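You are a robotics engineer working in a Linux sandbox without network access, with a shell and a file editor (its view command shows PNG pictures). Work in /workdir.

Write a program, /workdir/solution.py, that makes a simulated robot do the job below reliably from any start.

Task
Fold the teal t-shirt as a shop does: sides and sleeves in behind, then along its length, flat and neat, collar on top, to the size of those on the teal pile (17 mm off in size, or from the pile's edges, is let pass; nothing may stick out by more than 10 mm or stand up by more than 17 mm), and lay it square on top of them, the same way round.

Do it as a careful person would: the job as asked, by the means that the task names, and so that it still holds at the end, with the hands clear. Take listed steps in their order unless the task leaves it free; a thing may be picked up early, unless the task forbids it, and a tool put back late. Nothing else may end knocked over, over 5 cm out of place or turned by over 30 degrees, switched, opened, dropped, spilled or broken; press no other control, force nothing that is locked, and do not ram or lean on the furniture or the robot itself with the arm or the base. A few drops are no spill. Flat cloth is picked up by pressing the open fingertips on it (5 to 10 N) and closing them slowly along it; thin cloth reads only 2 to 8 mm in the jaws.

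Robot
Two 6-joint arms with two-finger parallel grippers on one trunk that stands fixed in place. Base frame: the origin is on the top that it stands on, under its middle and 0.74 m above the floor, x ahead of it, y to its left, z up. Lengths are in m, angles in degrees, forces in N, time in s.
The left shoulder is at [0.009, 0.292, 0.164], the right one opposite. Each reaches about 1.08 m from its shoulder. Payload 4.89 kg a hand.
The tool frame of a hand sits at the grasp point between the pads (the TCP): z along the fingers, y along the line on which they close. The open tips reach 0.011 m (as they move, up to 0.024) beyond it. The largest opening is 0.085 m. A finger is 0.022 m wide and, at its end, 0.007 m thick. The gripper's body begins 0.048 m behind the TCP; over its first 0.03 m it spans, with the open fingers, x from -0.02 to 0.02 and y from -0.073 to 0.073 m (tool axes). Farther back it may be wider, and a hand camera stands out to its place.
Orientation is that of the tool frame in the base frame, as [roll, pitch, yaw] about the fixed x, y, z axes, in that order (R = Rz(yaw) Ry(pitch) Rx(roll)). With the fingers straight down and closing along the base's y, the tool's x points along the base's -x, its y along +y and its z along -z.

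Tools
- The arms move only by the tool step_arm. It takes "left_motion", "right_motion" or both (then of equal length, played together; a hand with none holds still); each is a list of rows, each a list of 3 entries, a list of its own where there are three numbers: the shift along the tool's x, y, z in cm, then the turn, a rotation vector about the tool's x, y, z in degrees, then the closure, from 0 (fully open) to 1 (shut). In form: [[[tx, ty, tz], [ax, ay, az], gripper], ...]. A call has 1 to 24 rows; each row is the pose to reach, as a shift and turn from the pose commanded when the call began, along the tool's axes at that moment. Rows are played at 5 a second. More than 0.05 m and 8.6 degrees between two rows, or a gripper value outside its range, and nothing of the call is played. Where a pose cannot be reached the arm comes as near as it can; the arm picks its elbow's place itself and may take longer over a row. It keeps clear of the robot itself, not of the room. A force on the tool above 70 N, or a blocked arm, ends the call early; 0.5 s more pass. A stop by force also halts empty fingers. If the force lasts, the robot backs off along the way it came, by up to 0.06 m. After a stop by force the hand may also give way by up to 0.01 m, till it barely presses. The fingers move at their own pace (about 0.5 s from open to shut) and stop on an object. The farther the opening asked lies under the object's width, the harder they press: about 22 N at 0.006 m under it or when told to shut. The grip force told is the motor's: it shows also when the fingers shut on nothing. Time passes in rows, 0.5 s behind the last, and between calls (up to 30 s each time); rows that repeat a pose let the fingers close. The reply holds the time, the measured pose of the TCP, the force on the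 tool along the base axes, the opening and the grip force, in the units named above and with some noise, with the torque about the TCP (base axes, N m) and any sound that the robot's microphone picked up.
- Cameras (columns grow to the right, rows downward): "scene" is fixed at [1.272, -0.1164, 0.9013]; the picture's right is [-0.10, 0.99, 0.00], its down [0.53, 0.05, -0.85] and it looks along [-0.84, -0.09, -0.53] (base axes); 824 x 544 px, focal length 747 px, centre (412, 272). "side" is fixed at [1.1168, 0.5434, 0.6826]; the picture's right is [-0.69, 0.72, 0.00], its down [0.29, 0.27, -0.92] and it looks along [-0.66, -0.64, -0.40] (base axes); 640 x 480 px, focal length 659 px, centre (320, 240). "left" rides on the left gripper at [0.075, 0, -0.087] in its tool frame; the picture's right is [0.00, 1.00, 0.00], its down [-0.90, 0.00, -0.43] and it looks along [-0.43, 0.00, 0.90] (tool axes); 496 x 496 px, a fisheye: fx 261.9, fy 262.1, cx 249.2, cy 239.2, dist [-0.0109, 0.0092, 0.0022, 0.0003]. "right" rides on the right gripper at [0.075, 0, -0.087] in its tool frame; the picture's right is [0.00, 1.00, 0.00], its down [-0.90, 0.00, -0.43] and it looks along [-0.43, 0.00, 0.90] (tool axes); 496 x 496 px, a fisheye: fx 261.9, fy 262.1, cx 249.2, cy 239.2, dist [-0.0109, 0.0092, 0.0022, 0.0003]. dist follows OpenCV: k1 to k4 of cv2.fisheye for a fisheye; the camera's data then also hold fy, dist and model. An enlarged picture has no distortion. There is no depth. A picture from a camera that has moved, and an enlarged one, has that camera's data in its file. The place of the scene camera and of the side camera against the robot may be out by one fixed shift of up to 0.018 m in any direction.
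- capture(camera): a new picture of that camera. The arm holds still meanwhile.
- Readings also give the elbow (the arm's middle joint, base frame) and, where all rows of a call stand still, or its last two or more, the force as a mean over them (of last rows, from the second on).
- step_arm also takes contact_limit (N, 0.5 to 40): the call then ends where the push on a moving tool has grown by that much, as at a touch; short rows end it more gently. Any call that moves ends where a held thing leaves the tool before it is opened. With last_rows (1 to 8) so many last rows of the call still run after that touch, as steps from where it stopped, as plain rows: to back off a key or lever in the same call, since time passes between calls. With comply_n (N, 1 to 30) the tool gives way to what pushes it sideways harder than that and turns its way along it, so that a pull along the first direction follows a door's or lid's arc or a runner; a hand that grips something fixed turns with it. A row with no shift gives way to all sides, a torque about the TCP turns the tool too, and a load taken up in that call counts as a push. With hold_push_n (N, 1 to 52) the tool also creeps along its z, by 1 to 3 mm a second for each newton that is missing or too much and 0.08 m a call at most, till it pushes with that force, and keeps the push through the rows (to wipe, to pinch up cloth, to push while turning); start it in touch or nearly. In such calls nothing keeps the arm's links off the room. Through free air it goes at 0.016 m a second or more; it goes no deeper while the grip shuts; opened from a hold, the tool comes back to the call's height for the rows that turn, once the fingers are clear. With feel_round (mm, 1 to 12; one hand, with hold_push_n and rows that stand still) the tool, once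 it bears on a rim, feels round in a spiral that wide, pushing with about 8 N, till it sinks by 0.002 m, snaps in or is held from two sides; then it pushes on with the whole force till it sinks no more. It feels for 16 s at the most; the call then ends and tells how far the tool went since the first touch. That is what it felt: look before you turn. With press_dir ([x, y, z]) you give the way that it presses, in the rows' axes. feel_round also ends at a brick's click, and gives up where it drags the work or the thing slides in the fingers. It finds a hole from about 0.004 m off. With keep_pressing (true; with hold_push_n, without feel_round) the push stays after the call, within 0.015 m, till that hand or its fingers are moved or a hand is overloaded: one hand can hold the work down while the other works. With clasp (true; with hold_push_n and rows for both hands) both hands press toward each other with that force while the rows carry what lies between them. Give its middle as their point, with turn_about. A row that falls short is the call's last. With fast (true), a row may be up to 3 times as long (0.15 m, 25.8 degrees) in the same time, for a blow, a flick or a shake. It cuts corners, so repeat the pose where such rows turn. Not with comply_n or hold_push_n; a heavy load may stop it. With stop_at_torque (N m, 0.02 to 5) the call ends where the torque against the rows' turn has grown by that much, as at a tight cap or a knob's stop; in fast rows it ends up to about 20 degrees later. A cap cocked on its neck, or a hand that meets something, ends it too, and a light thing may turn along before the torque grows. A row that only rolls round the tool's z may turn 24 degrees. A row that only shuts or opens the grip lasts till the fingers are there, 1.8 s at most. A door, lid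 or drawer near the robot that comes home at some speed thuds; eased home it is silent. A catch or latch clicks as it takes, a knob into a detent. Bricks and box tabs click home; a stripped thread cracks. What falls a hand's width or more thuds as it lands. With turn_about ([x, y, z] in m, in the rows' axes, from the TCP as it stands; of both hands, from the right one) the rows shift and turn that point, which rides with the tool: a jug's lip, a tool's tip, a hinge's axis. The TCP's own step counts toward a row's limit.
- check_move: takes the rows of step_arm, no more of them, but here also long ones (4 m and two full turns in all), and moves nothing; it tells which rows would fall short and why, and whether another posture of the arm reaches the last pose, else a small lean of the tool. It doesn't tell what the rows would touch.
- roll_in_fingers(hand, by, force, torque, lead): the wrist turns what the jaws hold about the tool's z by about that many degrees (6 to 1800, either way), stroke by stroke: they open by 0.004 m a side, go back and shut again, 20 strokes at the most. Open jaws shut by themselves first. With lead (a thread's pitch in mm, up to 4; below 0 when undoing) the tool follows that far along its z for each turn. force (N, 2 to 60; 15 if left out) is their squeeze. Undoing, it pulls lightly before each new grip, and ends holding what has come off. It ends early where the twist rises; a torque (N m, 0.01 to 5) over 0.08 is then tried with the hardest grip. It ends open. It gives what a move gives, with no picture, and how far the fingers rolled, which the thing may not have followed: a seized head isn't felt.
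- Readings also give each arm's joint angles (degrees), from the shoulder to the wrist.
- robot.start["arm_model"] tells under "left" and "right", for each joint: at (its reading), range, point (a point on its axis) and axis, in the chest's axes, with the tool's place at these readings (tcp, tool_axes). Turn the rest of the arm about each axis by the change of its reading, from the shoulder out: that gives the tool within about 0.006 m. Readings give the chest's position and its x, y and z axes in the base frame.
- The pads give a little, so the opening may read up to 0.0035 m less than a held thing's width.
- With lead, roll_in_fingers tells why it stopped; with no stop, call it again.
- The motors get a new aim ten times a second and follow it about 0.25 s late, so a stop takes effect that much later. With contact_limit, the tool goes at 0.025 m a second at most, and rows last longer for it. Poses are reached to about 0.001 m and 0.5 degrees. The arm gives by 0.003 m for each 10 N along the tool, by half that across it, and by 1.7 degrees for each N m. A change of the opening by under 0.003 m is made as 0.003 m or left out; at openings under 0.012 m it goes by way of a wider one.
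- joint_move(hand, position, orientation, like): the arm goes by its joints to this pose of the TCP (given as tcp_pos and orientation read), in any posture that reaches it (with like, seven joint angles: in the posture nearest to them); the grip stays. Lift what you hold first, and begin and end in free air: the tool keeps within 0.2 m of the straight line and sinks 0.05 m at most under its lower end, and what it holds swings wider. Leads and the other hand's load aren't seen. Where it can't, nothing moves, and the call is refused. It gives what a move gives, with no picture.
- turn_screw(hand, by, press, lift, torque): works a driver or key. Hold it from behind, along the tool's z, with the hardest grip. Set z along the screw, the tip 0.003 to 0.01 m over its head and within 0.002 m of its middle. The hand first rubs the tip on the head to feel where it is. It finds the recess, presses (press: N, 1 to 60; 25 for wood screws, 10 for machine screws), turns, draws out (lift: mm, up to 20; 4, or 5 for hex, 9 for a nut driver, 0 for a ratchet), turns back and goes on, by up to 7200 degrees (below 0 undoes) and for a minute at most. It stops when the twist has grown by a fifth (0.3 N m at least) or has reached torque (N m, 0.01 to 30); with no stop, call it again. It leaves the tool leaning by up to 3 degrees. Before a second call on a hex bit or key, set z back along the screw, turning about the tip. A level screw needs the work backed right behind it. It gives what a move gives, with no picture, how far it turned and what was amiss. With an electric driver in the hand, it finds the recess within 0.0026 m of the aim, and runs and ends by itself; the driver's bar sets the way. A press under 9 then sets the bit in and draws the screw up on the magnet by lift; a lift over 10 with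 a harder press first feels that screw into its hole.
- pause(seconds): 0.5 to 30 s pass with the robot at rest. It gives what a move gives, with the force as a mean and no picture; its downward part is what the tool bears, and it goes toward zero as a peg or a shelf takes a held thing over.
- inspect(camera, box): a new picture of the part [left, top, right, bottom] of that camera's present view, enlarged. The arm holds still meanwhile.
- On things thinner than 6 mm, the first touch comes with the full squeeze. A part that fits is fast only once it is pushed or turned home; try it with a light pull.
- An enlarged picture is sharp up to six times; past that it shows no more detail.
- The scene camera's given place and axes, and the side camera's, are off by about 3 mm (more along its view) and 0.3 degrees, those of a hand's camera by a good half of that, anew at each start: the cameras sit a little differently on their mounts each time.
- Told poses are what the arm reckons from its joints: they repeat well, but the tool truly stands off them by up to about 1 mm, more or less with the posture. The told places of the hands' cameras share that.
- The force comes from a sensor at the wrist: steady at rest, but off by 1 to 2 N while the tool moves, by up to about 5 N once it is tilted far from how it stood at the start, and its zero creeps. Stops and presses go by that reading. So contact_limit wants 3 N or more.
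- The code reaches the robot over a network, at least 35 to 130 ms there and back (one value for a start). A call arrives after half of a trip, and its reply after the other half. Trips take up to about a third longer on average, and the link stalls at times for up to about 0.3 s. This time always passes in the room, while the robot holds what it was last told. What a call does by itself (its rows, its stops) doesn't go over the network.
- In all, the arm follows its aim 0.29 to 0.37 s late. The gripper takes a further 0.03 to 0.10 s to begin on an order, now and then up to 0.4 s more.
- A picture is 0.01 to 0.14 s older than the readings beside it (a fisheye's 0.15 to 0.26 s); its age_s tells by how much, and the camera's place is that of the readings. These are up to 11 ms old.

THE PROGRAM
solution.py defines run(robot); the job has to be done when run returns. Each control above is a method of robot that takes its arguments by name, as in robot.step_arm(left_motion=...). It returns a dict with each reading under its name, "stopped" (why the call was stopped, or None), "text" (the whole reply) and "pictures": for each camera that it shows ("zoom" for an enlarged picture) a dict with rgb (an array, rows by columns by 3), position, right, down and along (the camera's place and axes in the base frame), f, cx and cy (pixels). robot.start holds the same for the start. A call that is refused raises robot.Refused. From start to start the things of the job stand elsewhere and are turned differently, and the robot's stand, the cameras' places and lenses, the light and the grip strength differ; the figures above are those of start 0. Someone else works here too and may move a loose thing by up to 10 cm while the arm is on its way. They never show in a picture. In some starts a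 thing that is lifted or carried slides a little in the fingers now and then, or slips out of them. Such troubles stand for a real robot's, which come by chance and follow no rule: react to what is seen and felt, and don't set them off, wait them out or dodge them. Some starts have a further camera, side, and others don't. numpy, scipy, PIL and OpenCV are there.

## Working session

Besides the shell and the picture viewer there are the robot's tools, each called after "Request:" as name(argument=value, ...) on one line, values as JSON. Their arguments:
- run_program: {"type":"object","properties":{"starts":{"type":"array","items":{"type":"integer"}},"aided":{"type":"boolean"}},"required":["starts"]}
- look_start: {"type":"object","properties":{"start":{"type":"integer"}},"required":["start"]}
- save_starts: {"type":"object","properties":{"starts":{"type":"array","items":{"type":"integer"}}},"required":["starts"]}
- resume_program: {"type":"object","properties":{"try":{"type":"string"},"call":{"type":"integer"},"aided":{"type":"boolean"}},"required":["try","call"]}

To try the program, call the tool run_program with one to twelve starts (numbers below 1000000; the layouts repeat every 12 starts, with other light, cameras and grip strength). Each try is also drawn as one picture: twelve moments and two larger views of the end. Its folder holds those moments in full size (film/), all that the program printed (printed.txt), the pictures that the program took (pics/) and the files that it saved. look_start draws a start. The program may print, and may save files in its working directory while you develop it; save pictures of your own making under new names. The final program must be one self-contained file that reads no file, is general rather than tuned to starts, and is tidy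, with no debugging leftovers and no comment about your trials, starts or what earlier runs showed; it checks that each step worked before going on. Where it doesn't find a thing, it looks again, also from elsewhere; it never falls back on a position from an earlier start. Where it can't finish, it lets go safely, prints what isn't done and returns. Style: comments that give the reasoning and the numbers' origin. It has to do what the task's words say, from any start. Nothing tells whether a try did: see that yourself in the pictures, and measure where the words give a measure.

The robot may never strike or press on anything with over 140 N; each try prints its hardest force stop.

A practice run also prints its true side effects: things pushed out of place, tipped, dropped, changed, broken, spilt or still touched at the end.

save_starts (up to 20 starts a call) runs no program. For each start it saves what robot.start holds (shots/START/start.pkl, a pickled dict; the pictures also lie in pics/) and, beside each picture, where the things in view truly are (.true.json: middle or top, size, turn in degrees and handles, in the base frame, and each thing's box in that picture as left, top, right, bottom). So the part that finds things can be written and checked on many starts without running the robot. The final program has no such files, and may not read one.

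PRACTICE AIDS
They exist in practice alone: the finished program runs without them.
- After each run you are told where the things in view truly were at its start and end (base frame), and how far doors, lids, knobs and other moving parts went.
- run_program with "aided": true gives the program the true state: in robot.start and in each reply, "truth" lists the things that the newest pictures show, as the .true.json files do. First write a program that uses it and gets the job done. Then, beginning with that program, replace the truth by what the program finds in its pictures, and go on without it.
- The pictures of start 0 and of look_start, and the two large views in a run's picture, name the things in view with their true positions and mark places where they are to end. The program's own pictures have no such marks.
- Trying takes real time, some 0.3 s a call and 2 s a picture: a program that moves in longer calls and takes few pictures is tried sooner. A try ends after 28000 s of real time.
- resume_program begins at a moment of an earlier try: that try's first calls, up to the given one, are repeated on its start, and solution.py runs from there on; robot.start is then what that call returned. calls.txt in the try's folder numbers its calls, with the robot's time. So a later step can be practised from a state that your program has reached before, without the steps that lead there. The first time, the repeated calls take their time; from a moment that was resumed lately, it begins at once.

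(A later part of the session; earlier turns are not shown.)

View /workdir/tmp/a.png

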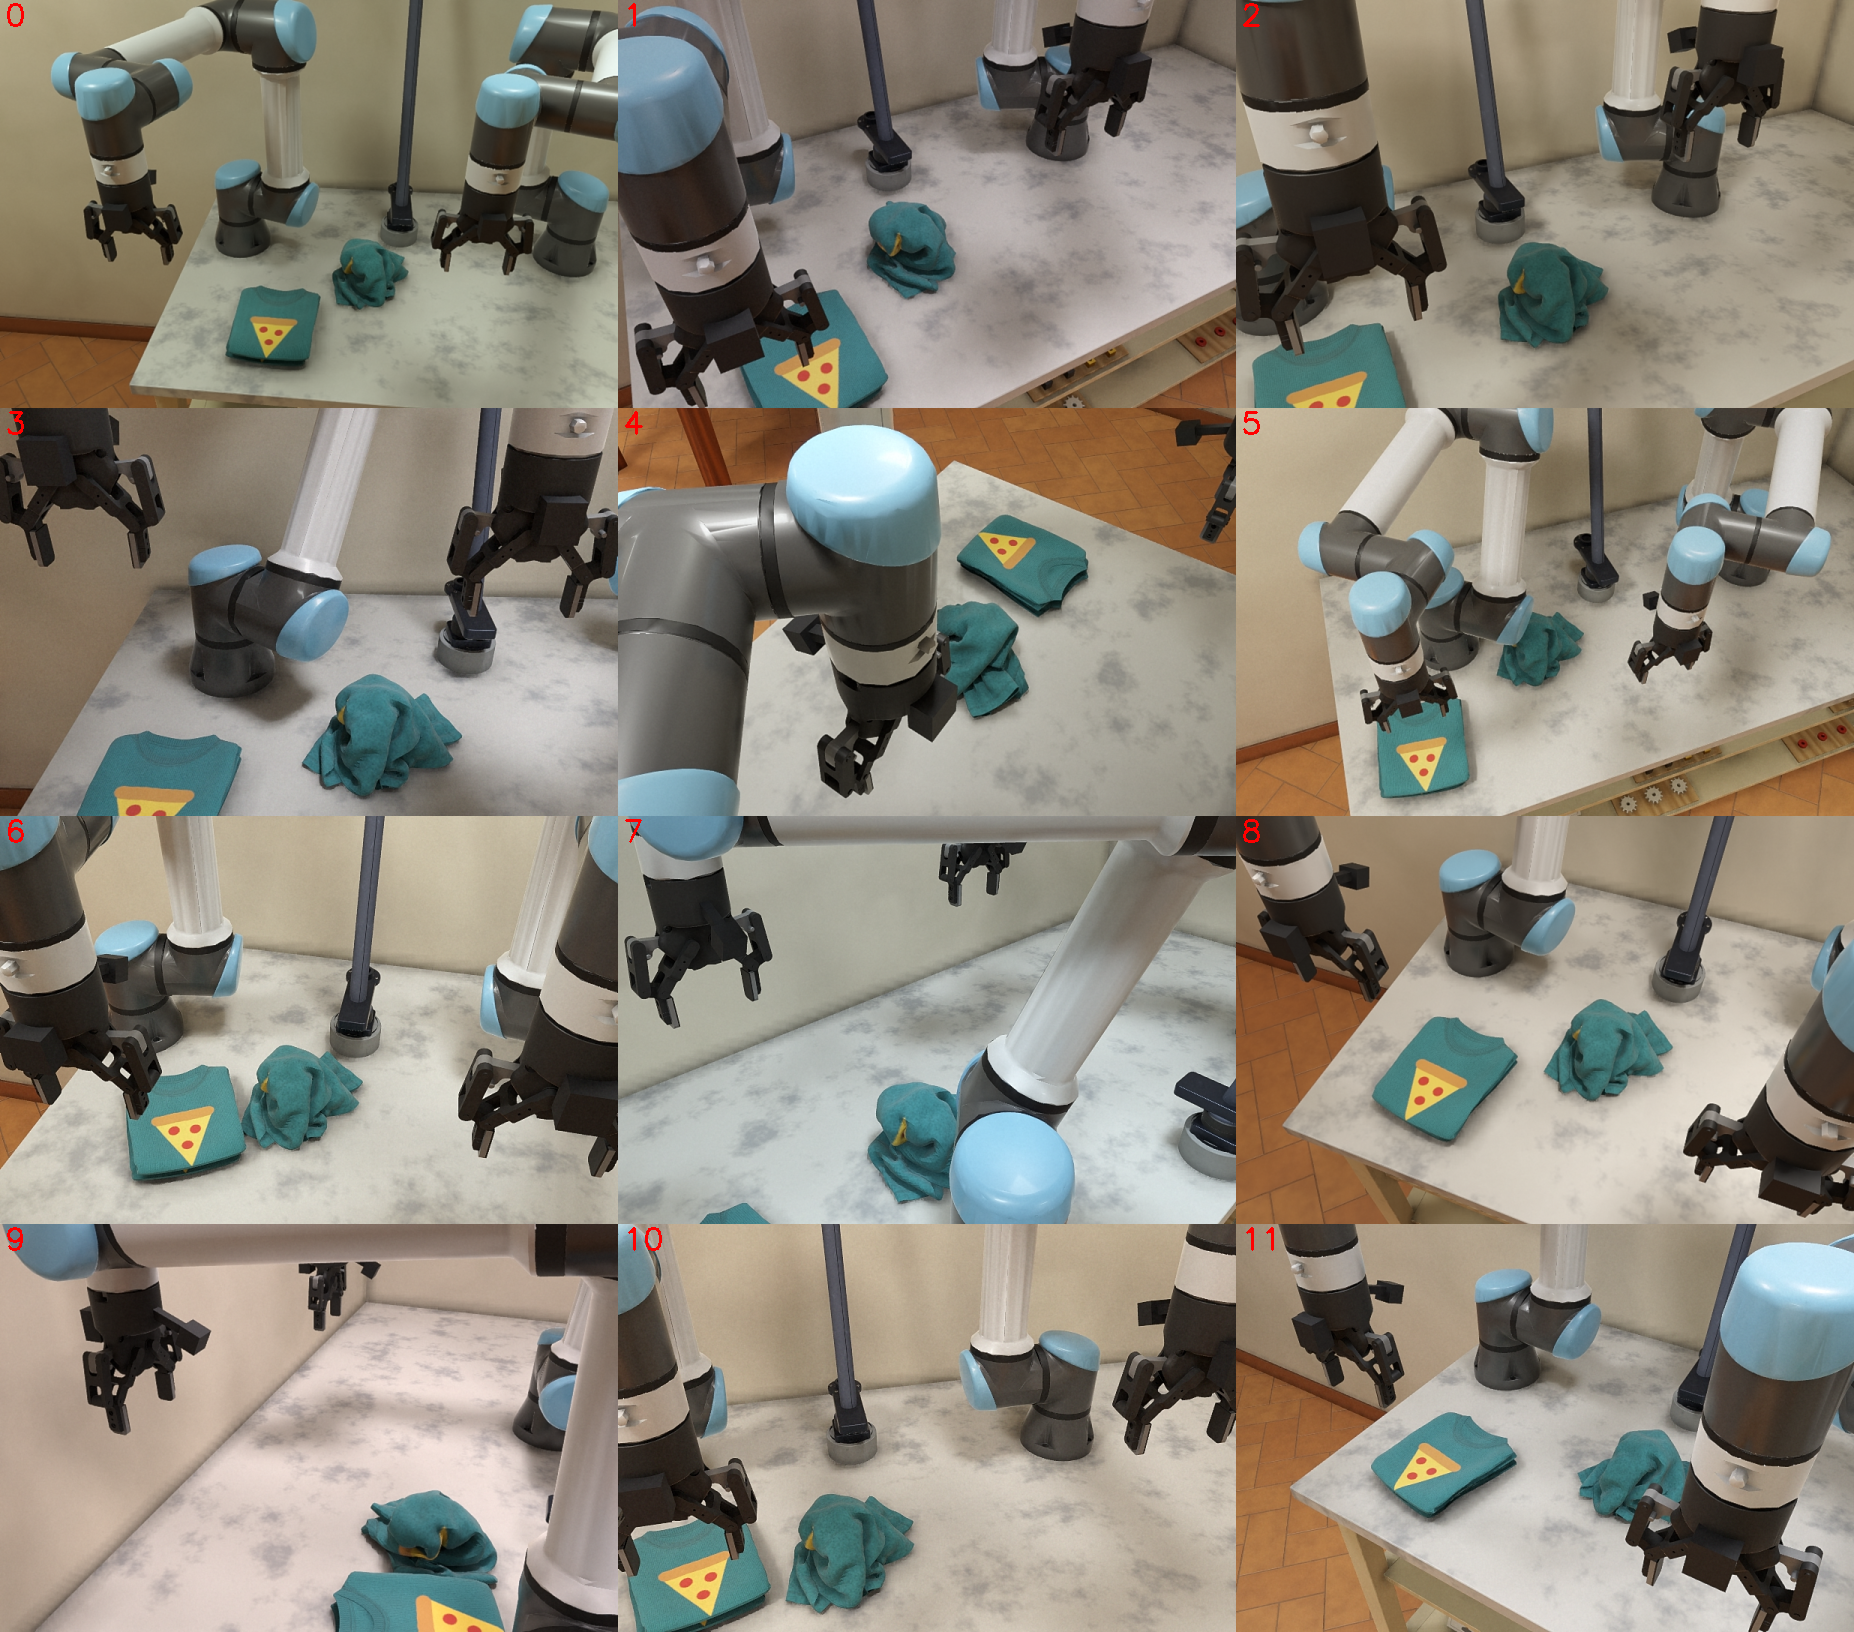

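View /workdir/tmp/b.png

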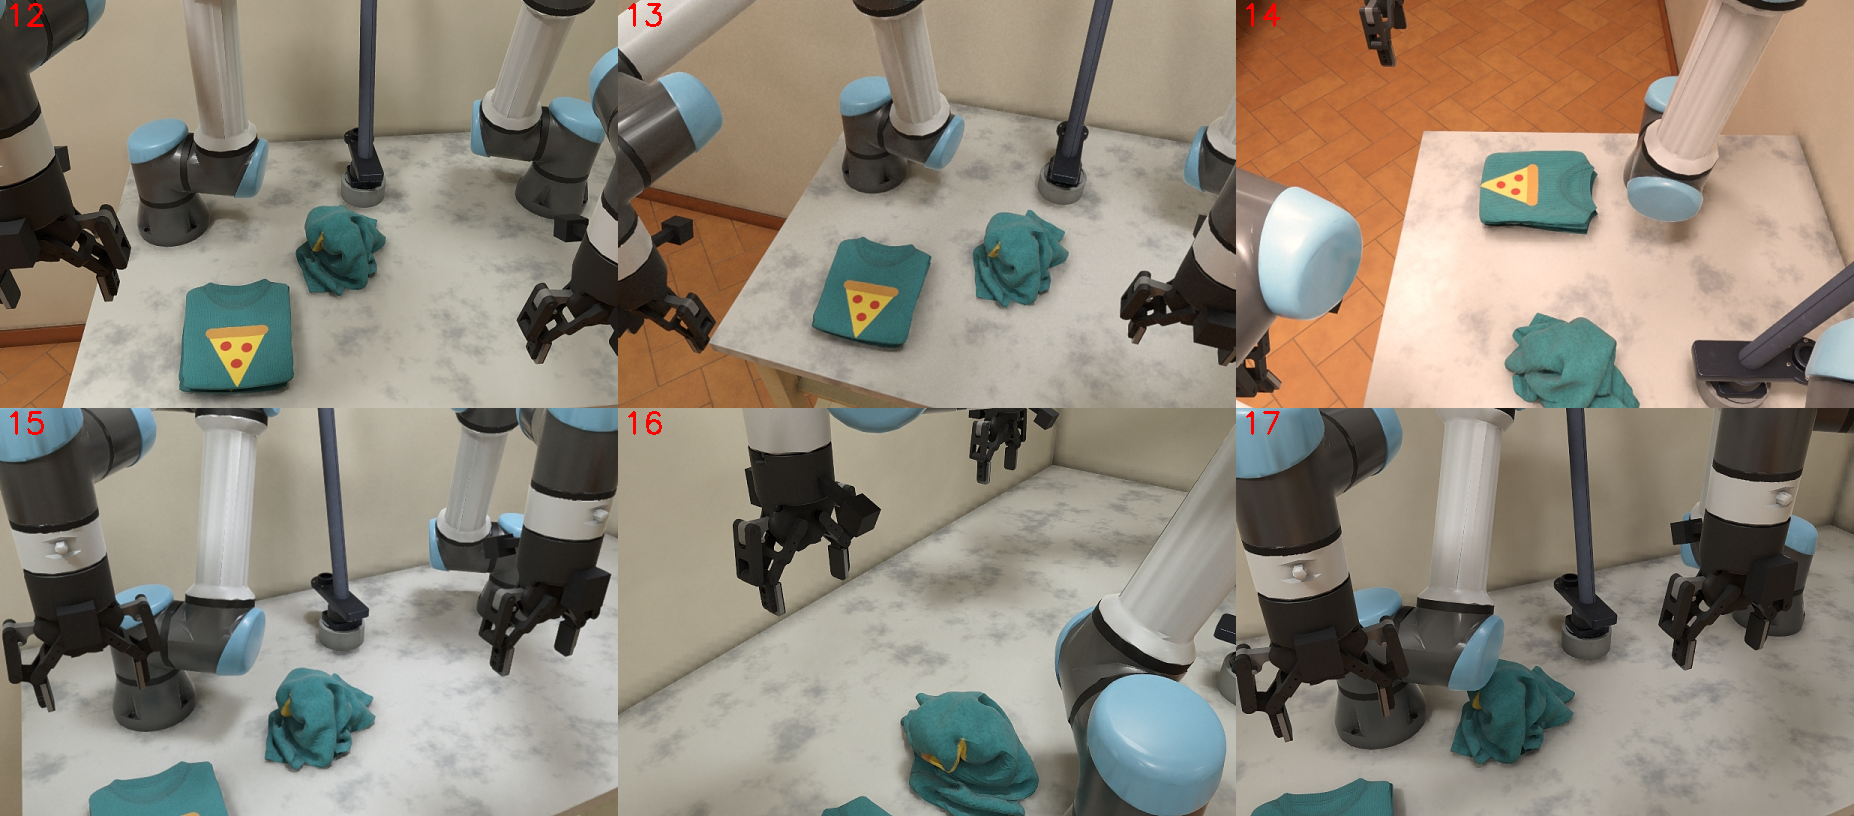

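```bash
cd /workdir; python3 -c "
import pickle,json,numpy as np,cv2
rows=[]
for s in [4,7,9]:
    d=pickle.load(open(f'shots/{s}/start.pkl','rb'))
    P=d['pictures']
    r=[]
    for c in ['side','left','right']:
        im=P[c]['rgb'][:,:,::-1]
        im=cv2.resize(im,(int(im.shape[1]*496/im.shape[0]),496))
        r.append(im)
    print(s,P['side']['position'],P['side']['along'])
    rows.append(np.hstack(r))
cv2.imwrite('tmp/a.png',np.vstack(rows))
"; python3 -c "
import numpy, scipy, cv2, PIL; print(numpy.__version__, scipy.__version__, cv2.__version__, PIL.__version__)
import importlib
for m in ['mujoco','numba','torch','matplotlib','skimage','sklearn']:
    try: importlib.import_module(m); print(m,'yes')
    except Exception as e: print(m,'no')
"
```

```text
4 [-0.1424  0.915   0.4602] [ 0.6193 -0.714  -0.3266]
7 [0.5561 0.942  0.5084] [-0.4086 -0.8254 -0.3895]
9 [ 0.5352 -0.7711  0.3535] [-0.4851  0.8595 -0.1614]
2.3.5 1.16.1 4.12.0 12.3.0
mujoco yes
numba no
torch no
matplotlib no
skimage no
sklearn no
```

View /workdir/tmp/a.png

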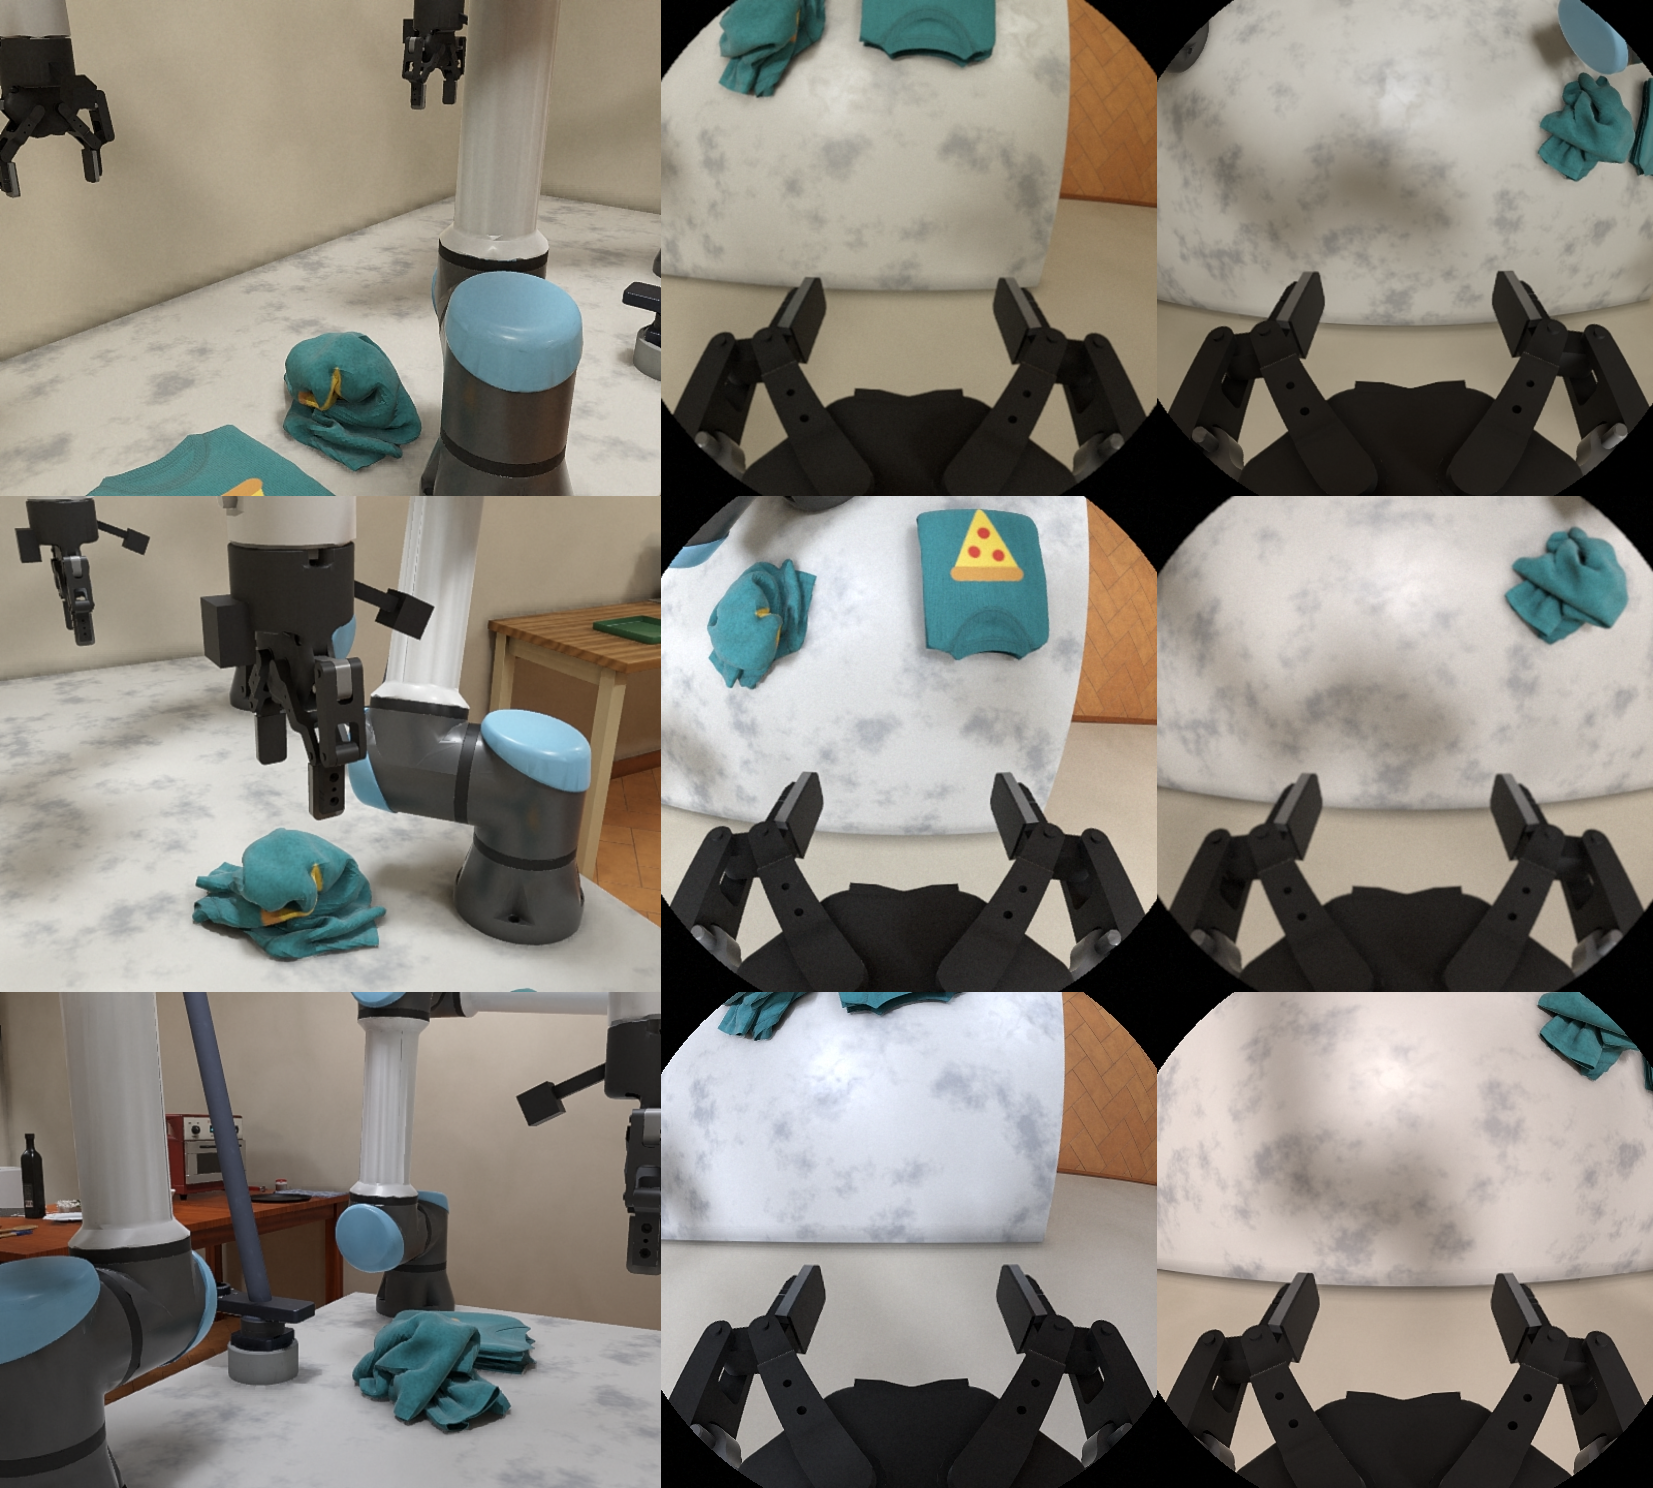

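```bash
cd /workdir; mkdir -p dev; cat > dev/cam.py <<'EOF'
import numpy as np, cv2, pickle, json
def project(pic, P):
    P=np.asarray(P,float)
    d=P-np.asarray(pic['position'])
    x=d@np.asarray(pic['right']); y=d@np.asarray(pic['down']); z=d@np.asarray(pic['along'])
    if pic.get('model')=='fisheye':
        r=np.hypot(x,y); th=np.arctan2(r,z); k=pic['dist']; t2=th*th
        td=th*(1+t2*(k[0]+t2*(k[1]+t2*(k[2]+t2*k[3]))))
        s=td/np.maximum(r,1e-9)
        u=pic['cx']+pic['f']*x*s; v=pic['cy']+pic['fy']*y*s
        ok=th<1.08
    else:
        zz=np.maximum(z,1e-6)
        u=pic['cx']+pic['f']*x/zz; v=pic['cy']+pic.get('fy',pic['f'])*y/zz; ok=z>0.01
    h,w=pic['rgb'].shape[:2]
    ok=ok&(u>=0)&(u<=w-1)&(v>=0)&(v<=h-1)
    return u,v,ok
def ortho(pic,x0,x1,y0,y1,res,z=0.0):
    # rows: x descending (far at top), cols: y descending (left at left)
    xs=np.arange(x1,x0,-res); ys=np.arange(y1,y0,-res)
    X,Y=np.meshgrid(xs,ys,indexing='ij')
    u,v,ok=project(pic,np.stack([X,Y,np.full_like(X,z)],-1))
    im=cv2.remap(pic['rgb'],u.astype(np.float32),v.astype(np.float32),cv2.INTER_LINEAR)
    im[~ok]=0
    return im,ok
EOF
python3 -c "
import sys; sys.path.insert(0,'dev')
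from cam import *
ims=[]
for s in range(12):
    d=pickle.load(open(f'shots/{s}/start.pkl','rb'))
    P=d['pictures']
    out=None
    for c in ['side','scene','left','right']:
        p=dict(P[c])
        im,ok=ortho(p,-0.3,1.0,-1.1,1.1,0.0035)
        if c in('left','right'):
            ok&=im.max(-1)>60
        if out is None: out=im
        else: out[ok]=im[ok]
    out=np.ascontiguousarray(out[:,:,::-1])
    for x in np.arange(-0.2,1.0,0.2):
        r=int((1.0-x)/0.0035); cv2.line(out,(0,r),(out.shape[1],r),(255,0,0) if abs(x)>0.01 else (0,0,255),1)
    for y in np.arange(-1.0,1.1,0.2):
        r=int((1.1-y)/0.0035); cv2.line(out,(r,0),(r,out.shape[0]),(255,0,0) if abs(y)>0.01 else (0,0,255),1)
    cv2.putText(out,str(s),(5,25),0,1,(0,0,255),2)
    ims.append(out)
    print(s,d['arm_model']['left']['point'][0],d['arm_model']['right']['point'][0])
cv2.imwrite('tmp/a.png',np.vstack([np.hstack(ims[i*3:i*3+3]) for i in range(4)]))
"; python3 -c "import mujoco; print(mujoco.__version__)"
```

```text
0 [0.06, 0.42, 0.0] [0.06, -0.42, 0.0]
1 [0.06, 0.42, 0.0] [0.06, -0.42, 0.0]
2 [0.06, 0.42, 0.0] [0.06, -0.42, 0.0]
3 [0.06, 0.42, 0.0] [0.06, -0.42, 0.0]
4 [0.06, 0.42, 0.0] [0.06, -0.42, 0.0]
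5 [0.06, 0.42, 0.0] [0.06, -0.42, 0.0]
6 [0.06, 0.42, 0.0] [0.06, -0.42, 0.0]
7 [0.06, 0.42, 0.0] [0.06, -0.42, 0.0]
8 [0.06, 0.42, 0.0] [0.06, -0.42, 0.0]
9 [0.06, 0.42, 0.0] [0.06, -0.42, 0.0]
10 [0.06, 0.42, 0.0] [0.06, -0.42, 0.0]
11 [0.06, 0.42, 0.0] [0.06, -0.42, 0.0]
3.10.0
```

View /workdir/tmp/a.png

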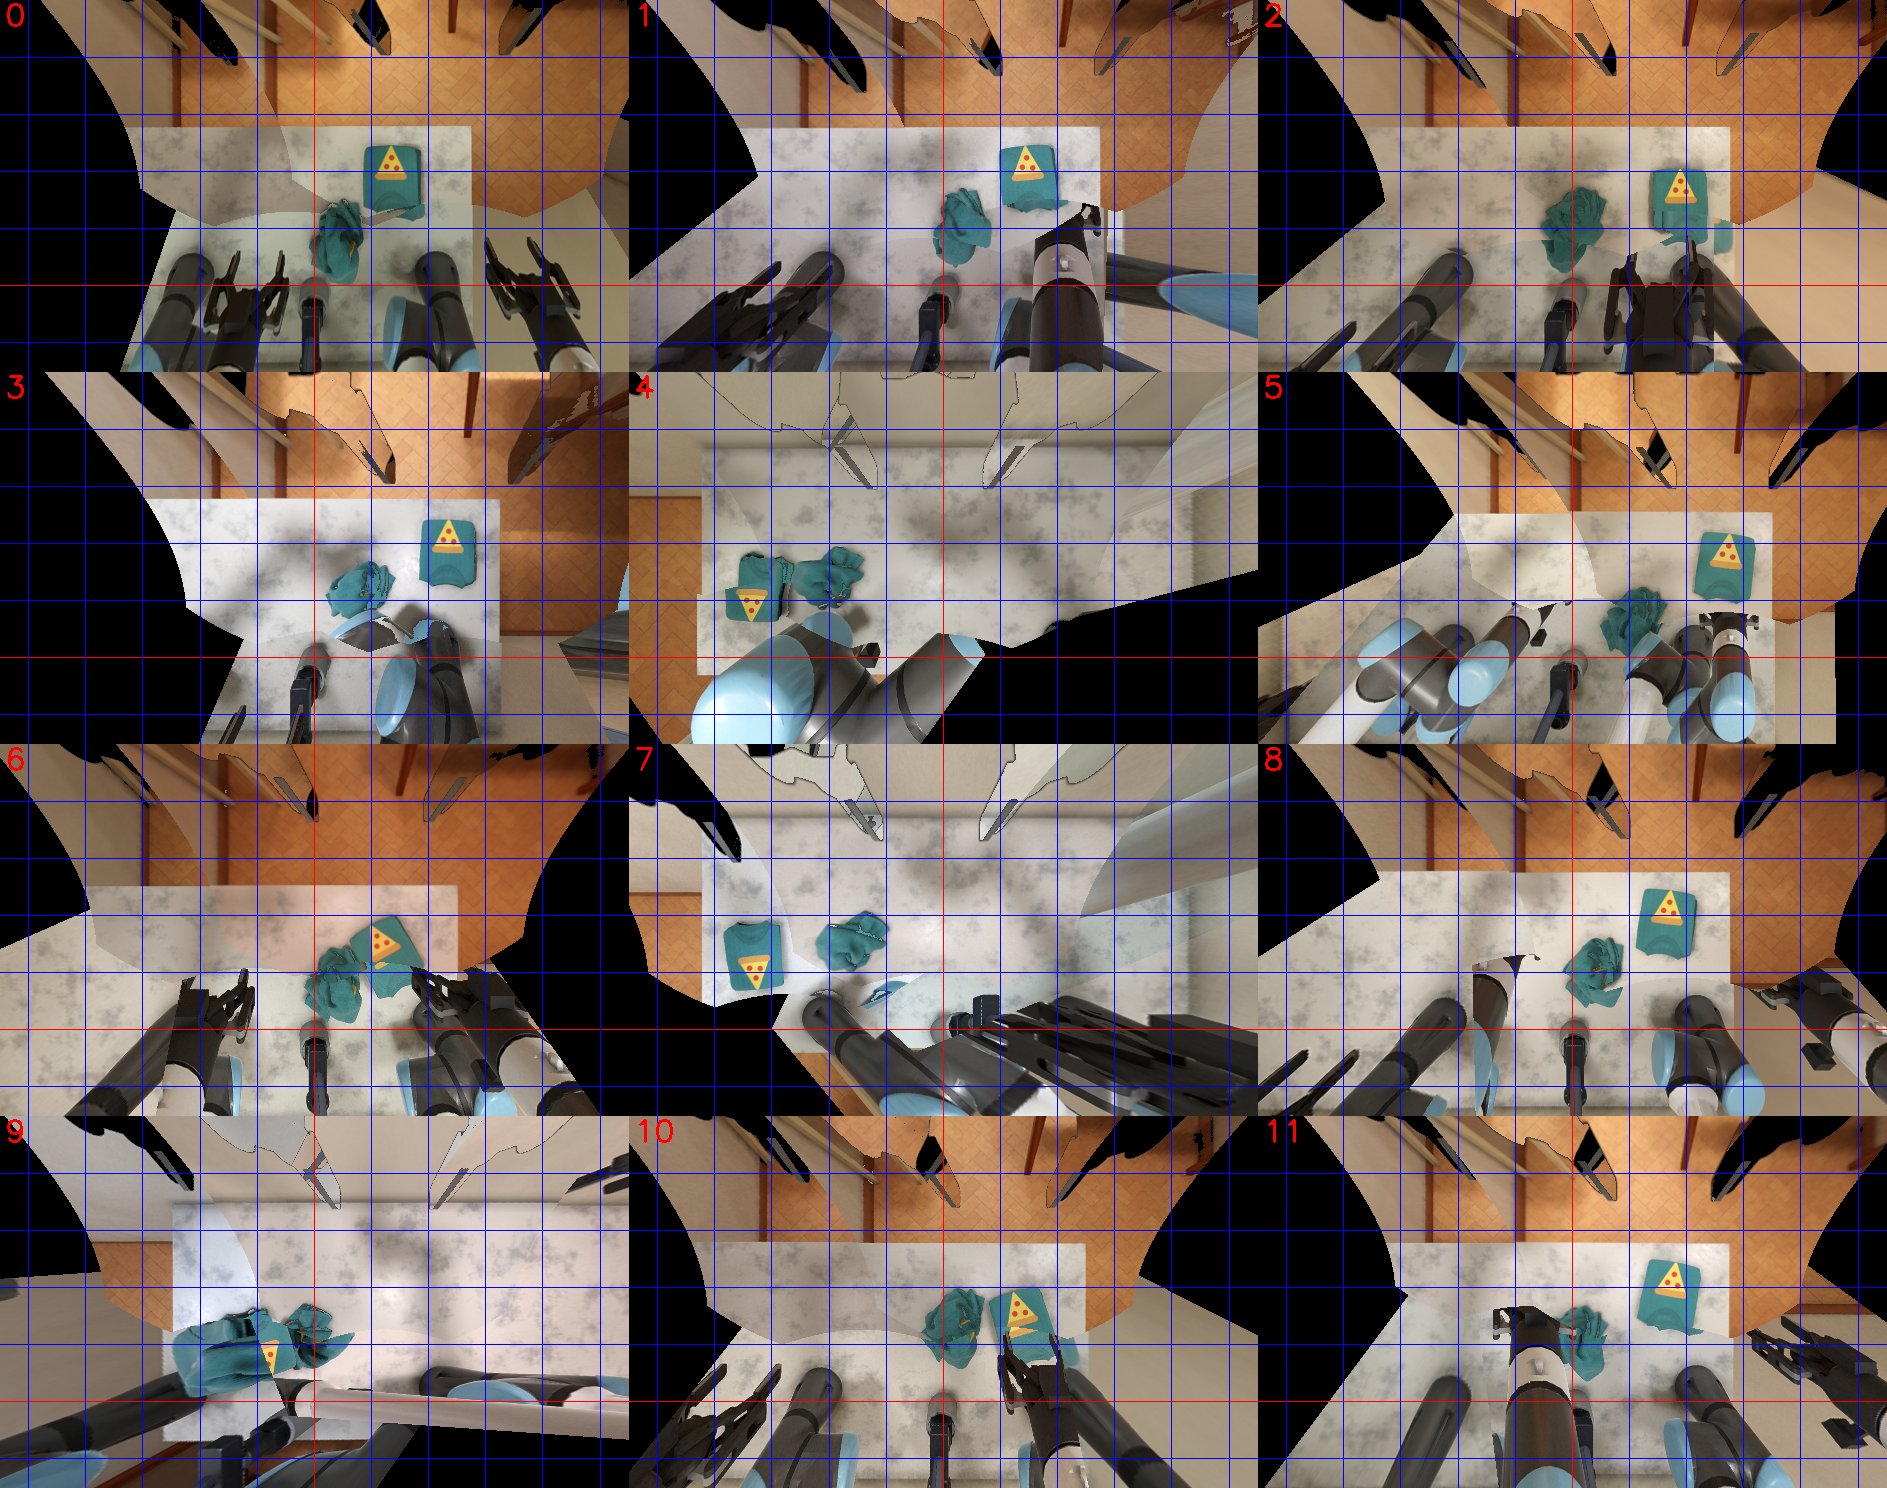

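```bash
cd /workdir; cat > dev/base.py <<'EOF'
import numpy as np, cv2, time, pickle
from scipy.spatial.transform import Rotation as Rot, Slerp
HANDS=('left','right')
def rot_of(rpy): return Rot.from_euler('xyz',rpy,degrees=True).as_matrix()
def down(yaw=0.0,tilt=0.0):
    """fingers down; yaw = direction in which the camera looks; tilt>0 points the fingers toward that direction"""
    return Rot.from_euler('z',yaw,degrees=True).as_matrix()@Rot.from_euler('y',-tilt,degrees=True).as_matrix()@np.diag([-1.,1,-1])
class Bot:
    def __init__(s,robot):
        s.r=robot; s.last=robot.start; s.cmd={}; s.g={}
        for h in HANDS:
            s.sync(h); s.g[h]=0.0 if s.last[h+'_gripper_width']>0.08 else (1.0 if s.last[h+'_gripper_width']<0.02 else 1-s.last[h+'_gripper_width']/0.085)
        s.n=0
    def sync(s,h):
        s.cmd[h]=(np.array(s.last[h+'_tcp_pos'],float),rot_of(s.last[h+'_orientation']))
    def pos(s,h): return np.array(s.last[h+'_tcp_pos'],float)
    def play(s,paths,**kw):
        """paths: hand -> list of (p,R,g)"""
        n=max(len(p) for p in paths.values())
        for i in range(0,n,24):
            a={}
            for h,path in paths.items():
                path=list(path)+[path[-1]]*(n-len(path))
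                p0,R0=s.cmd[h]
                a[h+'_motion']=[[(100*R0.T@(p-p0)).tolist(),Rot.from_matrix(R0.T@R).as_rotvec(degrees=True).tolist(),float(g)] for p,R,g in path[i:i+24]]
                p,R,g=path[i:i+24][-1]; s.cmd[h]=(np.array(p,float),R); s.g[h]=g
            t=time.time()
            s.last=s.r.step_arm(**a,**kw)
            L=s.last
            print('step',len(next(iter(a.values()))),'real %.1f'%(time.time()-t),'clock',L['clock'],L['stopped'],*[(h[0],L[h+'_tcp_pos'],L[h+'_contact_force'],L[h+'_gripper_width']) for h in paths],flush=True)
            if L['stopped'] or 'hold_push_n' in kw:
                for h in paths: s.sync(h)
            if L['stopped']: return False
        return True
    def line(s,h,p,R=None,g=None,step=0.045,n=None,frm=None):
        p0,R0=frm or s.cmd[h]
        p=p0 if p is None else np.array(p,float); R=R0 if R is None else R; g=s.g[h] if g is None else g
        rv=Rot.from_matrix(R0.T@R).as_rotvec()
        k=max(1,int(np.ceil(np.linalg.norm(p-p0)/step)),int(np.ceil(np.degrees(np.linalg.norm(rv))/8.3)))
        if n: k=max(k,n)
        return [(p0+(p-p0)*t,R0@Rot.from_rotvec(rv*t).as_matrix(),g) for t in np.arange(1,k+1)/k]
    def go(s,step=0.045,kw={},**goals):
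        goals={h:(tuple(v)+(None,None))[:3] for h,v in goals.items()}
        n=max(len(s.line(h,*v,step=step)) for h,v in goals.items())
        return s.play({h:s.line(h,*v,step=step,n=n) for h,v in goals.items()},**kw)
    def cap(s,c):
        t=time.time(); s.last=s.r.capture(camera=c); print('cap',c,'real %.1f'%(time.time()-t),'clock',s.last['clock'],flush=True)
        return s.last['pictures'][c]
    def truth(s,name='teal t-shirt'):
        t=s.last.get('truth')
        if t is None: return None
        if isinstance(t,dict): t=t.get('things',t)
        for x in t:
            if x['name']==name: return x
EOF
cat > dev/e1.py <<'EOF'
def run(robot):
    b=Bot(robot)
    print(robot.start.keys()); print(robot.start['truth'])
    c=np.array(b.truth()['centre'])
    b.go(right=([0.40,-0.25,0.30],down(0)),left=([0.33,0.2,0.35],down(-90)))
    print(b.last['text']); print(b.last.keys(), b.last['pictures'].keys())
    b.cap('right'); b.cap('left')
    b.go(right=([c[0]+0.01,c[1]-0.01,0.16],down(0)))
    b.cap('right')
    b.go(right=([c[0]+0.01,c[1]-0.01,0.06],down(0)),step=0.02)
    print(b.last['text'])
    b.play({'right':[(*b.cmd['right'],g) for g in (0.3,0.6,0.9,1,1,1)]})
    print(b.last['text'])
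    b.go(right=([0.3,-0.05,0.6],down(0)),left=([0.35,0.4,0.35],down(-90,40)))
    print(b.last['text'])
    b.cap('left'); b.cap('scene'); b.cap('side'); b.cap('right')
    print(b.truth())
EOF
cat dev/base.py dev/e1.py > solution.py
```

```text
(no output)
```

Request:
run_program(starts=[0], aided=true)

```text
start 0: the program crashed; ended at 3 s after 2 calls; force stops 0; side effects: none; picture: runs/002_start0/film.png
truly, at the start (base frame, m): teal t-shirt middle [0.191, -0.082, 0.032], its own corners (two of the hem, then the upper outer ends) [[0.268, -0.042, 0.002], [0.2, -0.083, 0.002], [0.115, -0.002, 0.001], [0.268, -0.136, 0.001]], the middle of its top edge [0.097, -0.083, 0.002], 21% lying open; folded teal t-shirt middle [0.38, -0.281, 0.031], turned 90.0 degrees; folded teal t-shirt middle [0.37, -0.284, 0.01], turned 87.0 degrees
truly, at the end (base frame, m): teal t-shirt middle [0.191, -0.082, 0.032], its own corners (two of the hem, then the upper outer ends) [[0.268, -0.042, 0.002], [0.2, -0.083, 0.002], [0.115, -0.002, 0.001], [0.268, -0.136, 0.001]], the middle of its top edge [0.097, -0.083, 0.002], 21% lying open; folded teal t-shirt middle [0.38, -0.281, 0.031], turned 90.0 degrees; folded teal t-shirt middle [0.37, -0.284, 0.01], turned 87.0 degrees
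ies_open': 0.21, 'neck': [0.097, -0.083, 0.002]}, {'name': 'folded teal t-shirt', 'centre': [0.38, -0.281, 0.031], 'size': [0.189, 0.229, 0.021], 'yaw': 90.0, 'tilt': 0, 'foot_top_z': [0.021, 0.042]}, {'name': 'folded teal t-shirt', 'centre': [0.37, -0.284, 0.01], 'size': [0.189, 0.229, 0.021], 'yaw': 87.0, 'tilt': 0, 'foot_top_z': [-0.002, 0.022]}]
step 11 real 1.4 clock 3.0 None ('r', [0.3998, -0.2501, 0.2998], [0.3, -0.6, 0.2], 0.0851) ('l', [0.3294, 0.1997, 0.35], [0.3, -1.0, 0.0], 0.0851)
clock: 3.0
left_tcp_pos: [0.3294, 0.1997, 0.35]
left_orientation: [179.7, 0.0, 89.9]
left_contact_force: [0.3, -1.0, 0.0]
left_moment: [0.15, 0.04, -0.01]
left_gripper_width: 0.0851
left_finger_force: 0.1
left_joint angles: [16.7, -23.5, 0.0, 108.0, 84.7, 90.1, -73.4]
left_elbow: [-0.105, 0.4621, 0.5538]
right_tcp_pos: [0.3998, -0.2501, 0.2998]
right_orientation: [-179.9, 0.1, 179.9]
right_contact_force: [0.3, -0.6, 0.2]
right_moment: [0.09, 0.03, 0.0]
right_gripper_width: 0.0851
right_finger_force: 0.0
right_joint angles: [6.0, -18.7, 0.0, 112.3, 93.8, 90.1, 6.1]
right_elbow: [-0.0759, -0.4271, 0.5668]
left joints allow a turn about the tool's z of: [100.0, -240.0]
right joints allow a turn about the tool's z of: [170.0, -180.0]
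chest position: [-0.0, 0.0001, 0.164]
chest axes: [[1.0, 0.0, 0.0], [0.0, 1.0, 0.0], [0.0, 0.0, 1.0]]
dict_keys(['stopped', 'text', 'clock', 'left_tcp_pos', 'left_orientation', 'left_contact_force', 'left_moment', 'left_gripper_width', 'left_finger_force', 'left_joint angles', 'left_elbow', 'right_tcp_pos', 'right_orientation', 'right_contact_force', 'right_moment', 'right_gripper_width', 'right_finger_force', 'right_joint angles', 'right_elbow', "left joints allow a turn about the tool's z of", "right joints allow a turn about the tool's z of", 'chest position', 'chest axes', 'truth', 'pictures']) dict_keys([])
Traceback (most recent call last):
  File "solution.py", line 61, in run
    b.cap('right'); b.cap('left')
    ~~~~~^^^^^^^^^
  File "solution.py", line 47, in cap
    t=time.time(); s.last=s.r.capture(camera=c); print('cap',c,'real %.1f'%(time.time()-t),'clock',s.last['clock'],flush=True)
                                                                                                   ~~~~~~^^^^^^^^^
KeyError: 'clock'
```

```bash
cd /workdir; python3 - <<'EOF'
s=open('dev/base.py').read()
s=s.replace("""t=time.time(); s.last=s.r.capture(camera=c); print('cap',c,'real %.1f'%(time.time()-t),'clock',s.last['clock'],flush=True)
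        return s.last['pictures'][c]""","""t=time.time(); r=s.r.capture(camera=c); print('cap',c,'real %.1f'%(time.time()-t),list(r.keys()),r['text'][:200],flush=True)
        if 'truth' in r: s.last['truth']=r['truth']
        return r['pictures'][c]""")
open('dev/base.py','w').write(s)
EOF
cat dev/base.py dev/e1.py > solution.py; ls -R runs/002_start0
```

```text
runs/002_start0:
calls.txt
film
film.png
pics
printed.txt
solution.py

runs/002_start0/film:
00_0s.png
01_0s.png
02_0s.png
03_0s.png
04_0s.png
05_0s.png
06_3s.png
07_3s.png
08_3s.png
09_3s.png
10_3s.png
11_3s.png

runs/002_start0/pics:
000_left.json
000_left.png
000_right.json
000_right.png
000_scene.json
000_scene.png
000_side.json
000_side.png
002_right.json
002_right.png
```

Request:
run_program(starts=[0], aided=true)

```text
start 0: the program ran to its end; ended at 15 s after 12 calls; force stops 0; side effects: shirt is still touched; picture: runs/003_start0/film.png
truly, at the start (base frame, m): teal t-shirt middle [0.191, -0.082, 0.032], its own corners (two of the hem, then the upper outer ends) [[0.268, -0.042, 0.002], [0.2, -0.083, 0.002], [0.115, -0.002, 0.001], [0.268, -0.136, 0.001]], the middle of its top edge [0.097, -0.083, 0.002], 21% lying open; folded teal t-shirt middle [0.38, -0.281, 0.031], turned 90.0 degrees; folded teal t-shirt middle [0.37, -0.284, 0.01], turned 87.0 degrees
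truly, at the end (base frame, m): teal t-shirt middle [0.294, -0.044, 0.527], its own corners (two of the hem, then the upper outer ends) [[0.335, -0.004, 0.45], [0.317, -0.049, 0.503], [0.219, -0.009, 0.458], [0.374, -0.051, 0.372]], the middle of its top edge [0.209, -0.048, 0.473], 12% lying open
.3], 0.0097)
clock: 10.6
left_tcp_pos: [0.3298, 0.1994, 0.3501]
left_orientation: [179.9, -0.1, 90.1]
left_contact_force: [0.5, -1.0, 0.0]
left_mean force: [0.44, -0.78, -0.15]
left_moment: [0.15, 0.07, -0.02]
left_gripper_width: 0.0851
left_finger_force: 0.1
left_joint angles: [16.7, -23.4, 0.0, 107.8, 84.6, 90.1, -73.2]
left_elbow: [-0.1031, 0.4621, 0.5541]
right_tcp_pos: [0.2007, -0.0924, 0.0606]
right_orientation: [180.0, 0.0, 180.0]
right_contact_force: [0.2, -0.4, 1.3]
right_mean force: [0.16, -0.39, 1.14]
right_moment: [0.05, 0.03, 0.03]
right_gripper_width: 0.0097
right_finger_force: 21.8
right_joint angles: [44.7, -5.3, 0.0, 141.9, 136.6, 90.0, 44.7]
right_elbow: [0.0271, -0.4429, 0.5869]
right joints allow a turn about the tool's z of: [130.0, -220.0]
chest position: [-0.0, 0.0001, 0.164]
chest axes: [[1.0, 0.0, 0.0], [0.0, 1.0, 0.0], [0.0, 0.0, 1.0]]
step 13 real 22.7 clock 14.0 None ('r', [0.2999, -0.0504, 0.6], [0.4, -0.5, -0.3], 0.0097) ('l', [0.3498, 0.4, 0.3495], [1.2, 1.2, 0.1], 0.0851)
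clock: 14.0
left_tcp_pos: [0.3498, 0.4, 0.3495]
left_orientation: [179.9, 40.2, 90.1]
left_contact_force: [1.2, 1.2, 0.1]
left_moment: [-0.09, 0.1, -0.09]
left_gripper_width: 0.0851
left_finger_force: 0.0
left_joint angles: [-50.0, -25.6, 0.0, 109.6, 51.1, 65.3, -147.2]
left_elbow: [-0.053, 0.2751, 0.5469]
right_tcp_pos: [0.2999, -0.0504, 0.6]
right_orientation: [179.9, 0.1, 180.0]
right_contact_force: [0.4, -0.5, -0.3]
right_moment: [0.06, 0.06, 0.01]
right_gripper_width: 0.0097
right_finger_force: 20.4
right_joint angles: [39.3, 2.7, 0.0, 47.1, 49.9, 90.0, 39.3]
right_elbow: [0.0711, -0.4018, 0.5891]
left joints allow a turn about the tool's z of: [20.0, -320.0]
right joints allow a turn about the tool's z of: [130.0, -210.0]
chest position: [-0.0, 0.0001, 0.164]
chest axes: [[1.0, 0.0, 0.0], [0.0, 1.0, 0.0], [0.0, 0.0, 1.0]]
cap left real 1.8 ['stopped', 'text', 'taken', 'truth', 'pictures'] taken
cap scene real 1.5 ['stopped', 'text', 'taken', 'truth', 'pictures'] taken
cap side real 1.3 ['stopped', 'text', 'taken', 'truth', 'pictures'] taken
cap right real 1.9 ['stopped', 'text', 'taken', 'truth', 'pictures'] taken
{'name': 'teal t-shirt', 'centre': [0.294, -0.044, 0.527], 'corners': [[0.39, -0.049, 0.375], [0.39, -0.001, 0.45], [0.207, -0.003, 0.465], [0.21, -0.073, 0.501]], 'top_z': 0.622, 'own_corners': [[0.335, -0.004, 0.451], [0.317, -0.049, 0.503], [0.219, -0.009, 0.458], [0.375, -0.05, 0.372]], 'lies_open': 0.12, 'neck': [0.209, -0.048, 0.473]}
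```

```bash
cd /workdir; d=$(ls -d runs/* | tail -1); cat $d/printed.txt | grep -E "^(step|cap)"; cat $d/calls.txt | cut -c1-200; ls $d $d/pics
```

```text
step 11 real 2.3 clock 3.0 None ('r', [0.3995, -0.25, 0.2998], [0.1, -0.5, 0.2], 0.0851) ('l', [0.3295, 0.1995, 0.3501], [0.5, -0.6, -0.1], 0.0851)
cap right real 1.6 ['stopped', 'text', 'taken', 'truth', 'pictures'] taken
cap left real 1.2 ['stopped', 'text', 'taken', 'truth', 'pictures'] taken
step 7 real 1.4 clock 5.4 None ('r', [0.2005, -0.0924, 0.1602], [0.0, -0.7, 0.5], 0.0851)
cap right real 1.4 ['stopped', 'text', 'taken', 'truth', 'pictures'] taken
step 5 real 4.3 clock 7.3 None ('r', [0.2006, -0.0925, 0.0601], [0.1, -0.5, 0.8], 0.0851)
step 6 real 20.9 clock 10.6 None ('r', [0.2007, -0.0924, 0.0606], [0.2, -0.4, 1.3], 0.0097)
step 13 real 22.7 clock 14.0 None ('r', [0.2999, -0.0504, 0.6], [0.4, -0.5, -0.3], 0.0097) ('l', [0.3498, 0.4, 0.3495], [1.2, 1.2, 0.1], 0.0851)
cap left real 1.8 ['stopped', 'text', 'taken', 'truth', 'pictures'] taken
cap scene real 1.5 ['stopped', 'text', 'taken', 'truth', 'pictures'] taken
cap side real 1.3 ['stopped', 'text', 'taken', 'truth', 'pictures'] taken
cap right real 1.9 ['stopped', 'text', 'taken', 'truth', 'pictures'] taken
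1 3.0 s step_arm
2 3.1 s capture
3 3.2 s capture
4 5.4 s step_arm
5 5.5 s capture
6 7.3 s step_arm
7 10.6 s step_arm
8 14.0 s step_arm
9 14.1 s capture
10 14.2 s capture
11 14.4 s capture
12 14.5 s capture
runs/003_start0:
calls.txt
film
film.png
pics
printed.txt
solution.py

runs/003_start0/pics:
000_left.json
000_left.png
000_right.json
000_right.png
000_scene.json
000_scene.png
000_side.json
000_side.png
002_right.json
002_right.png
003_left.json
003_left.png
006_right.json
006_right.png
011_left.json
011_left.png
012_scene.json
012_scene.png
013_side.json
013_side.png
014_right.json
014_right.png
```

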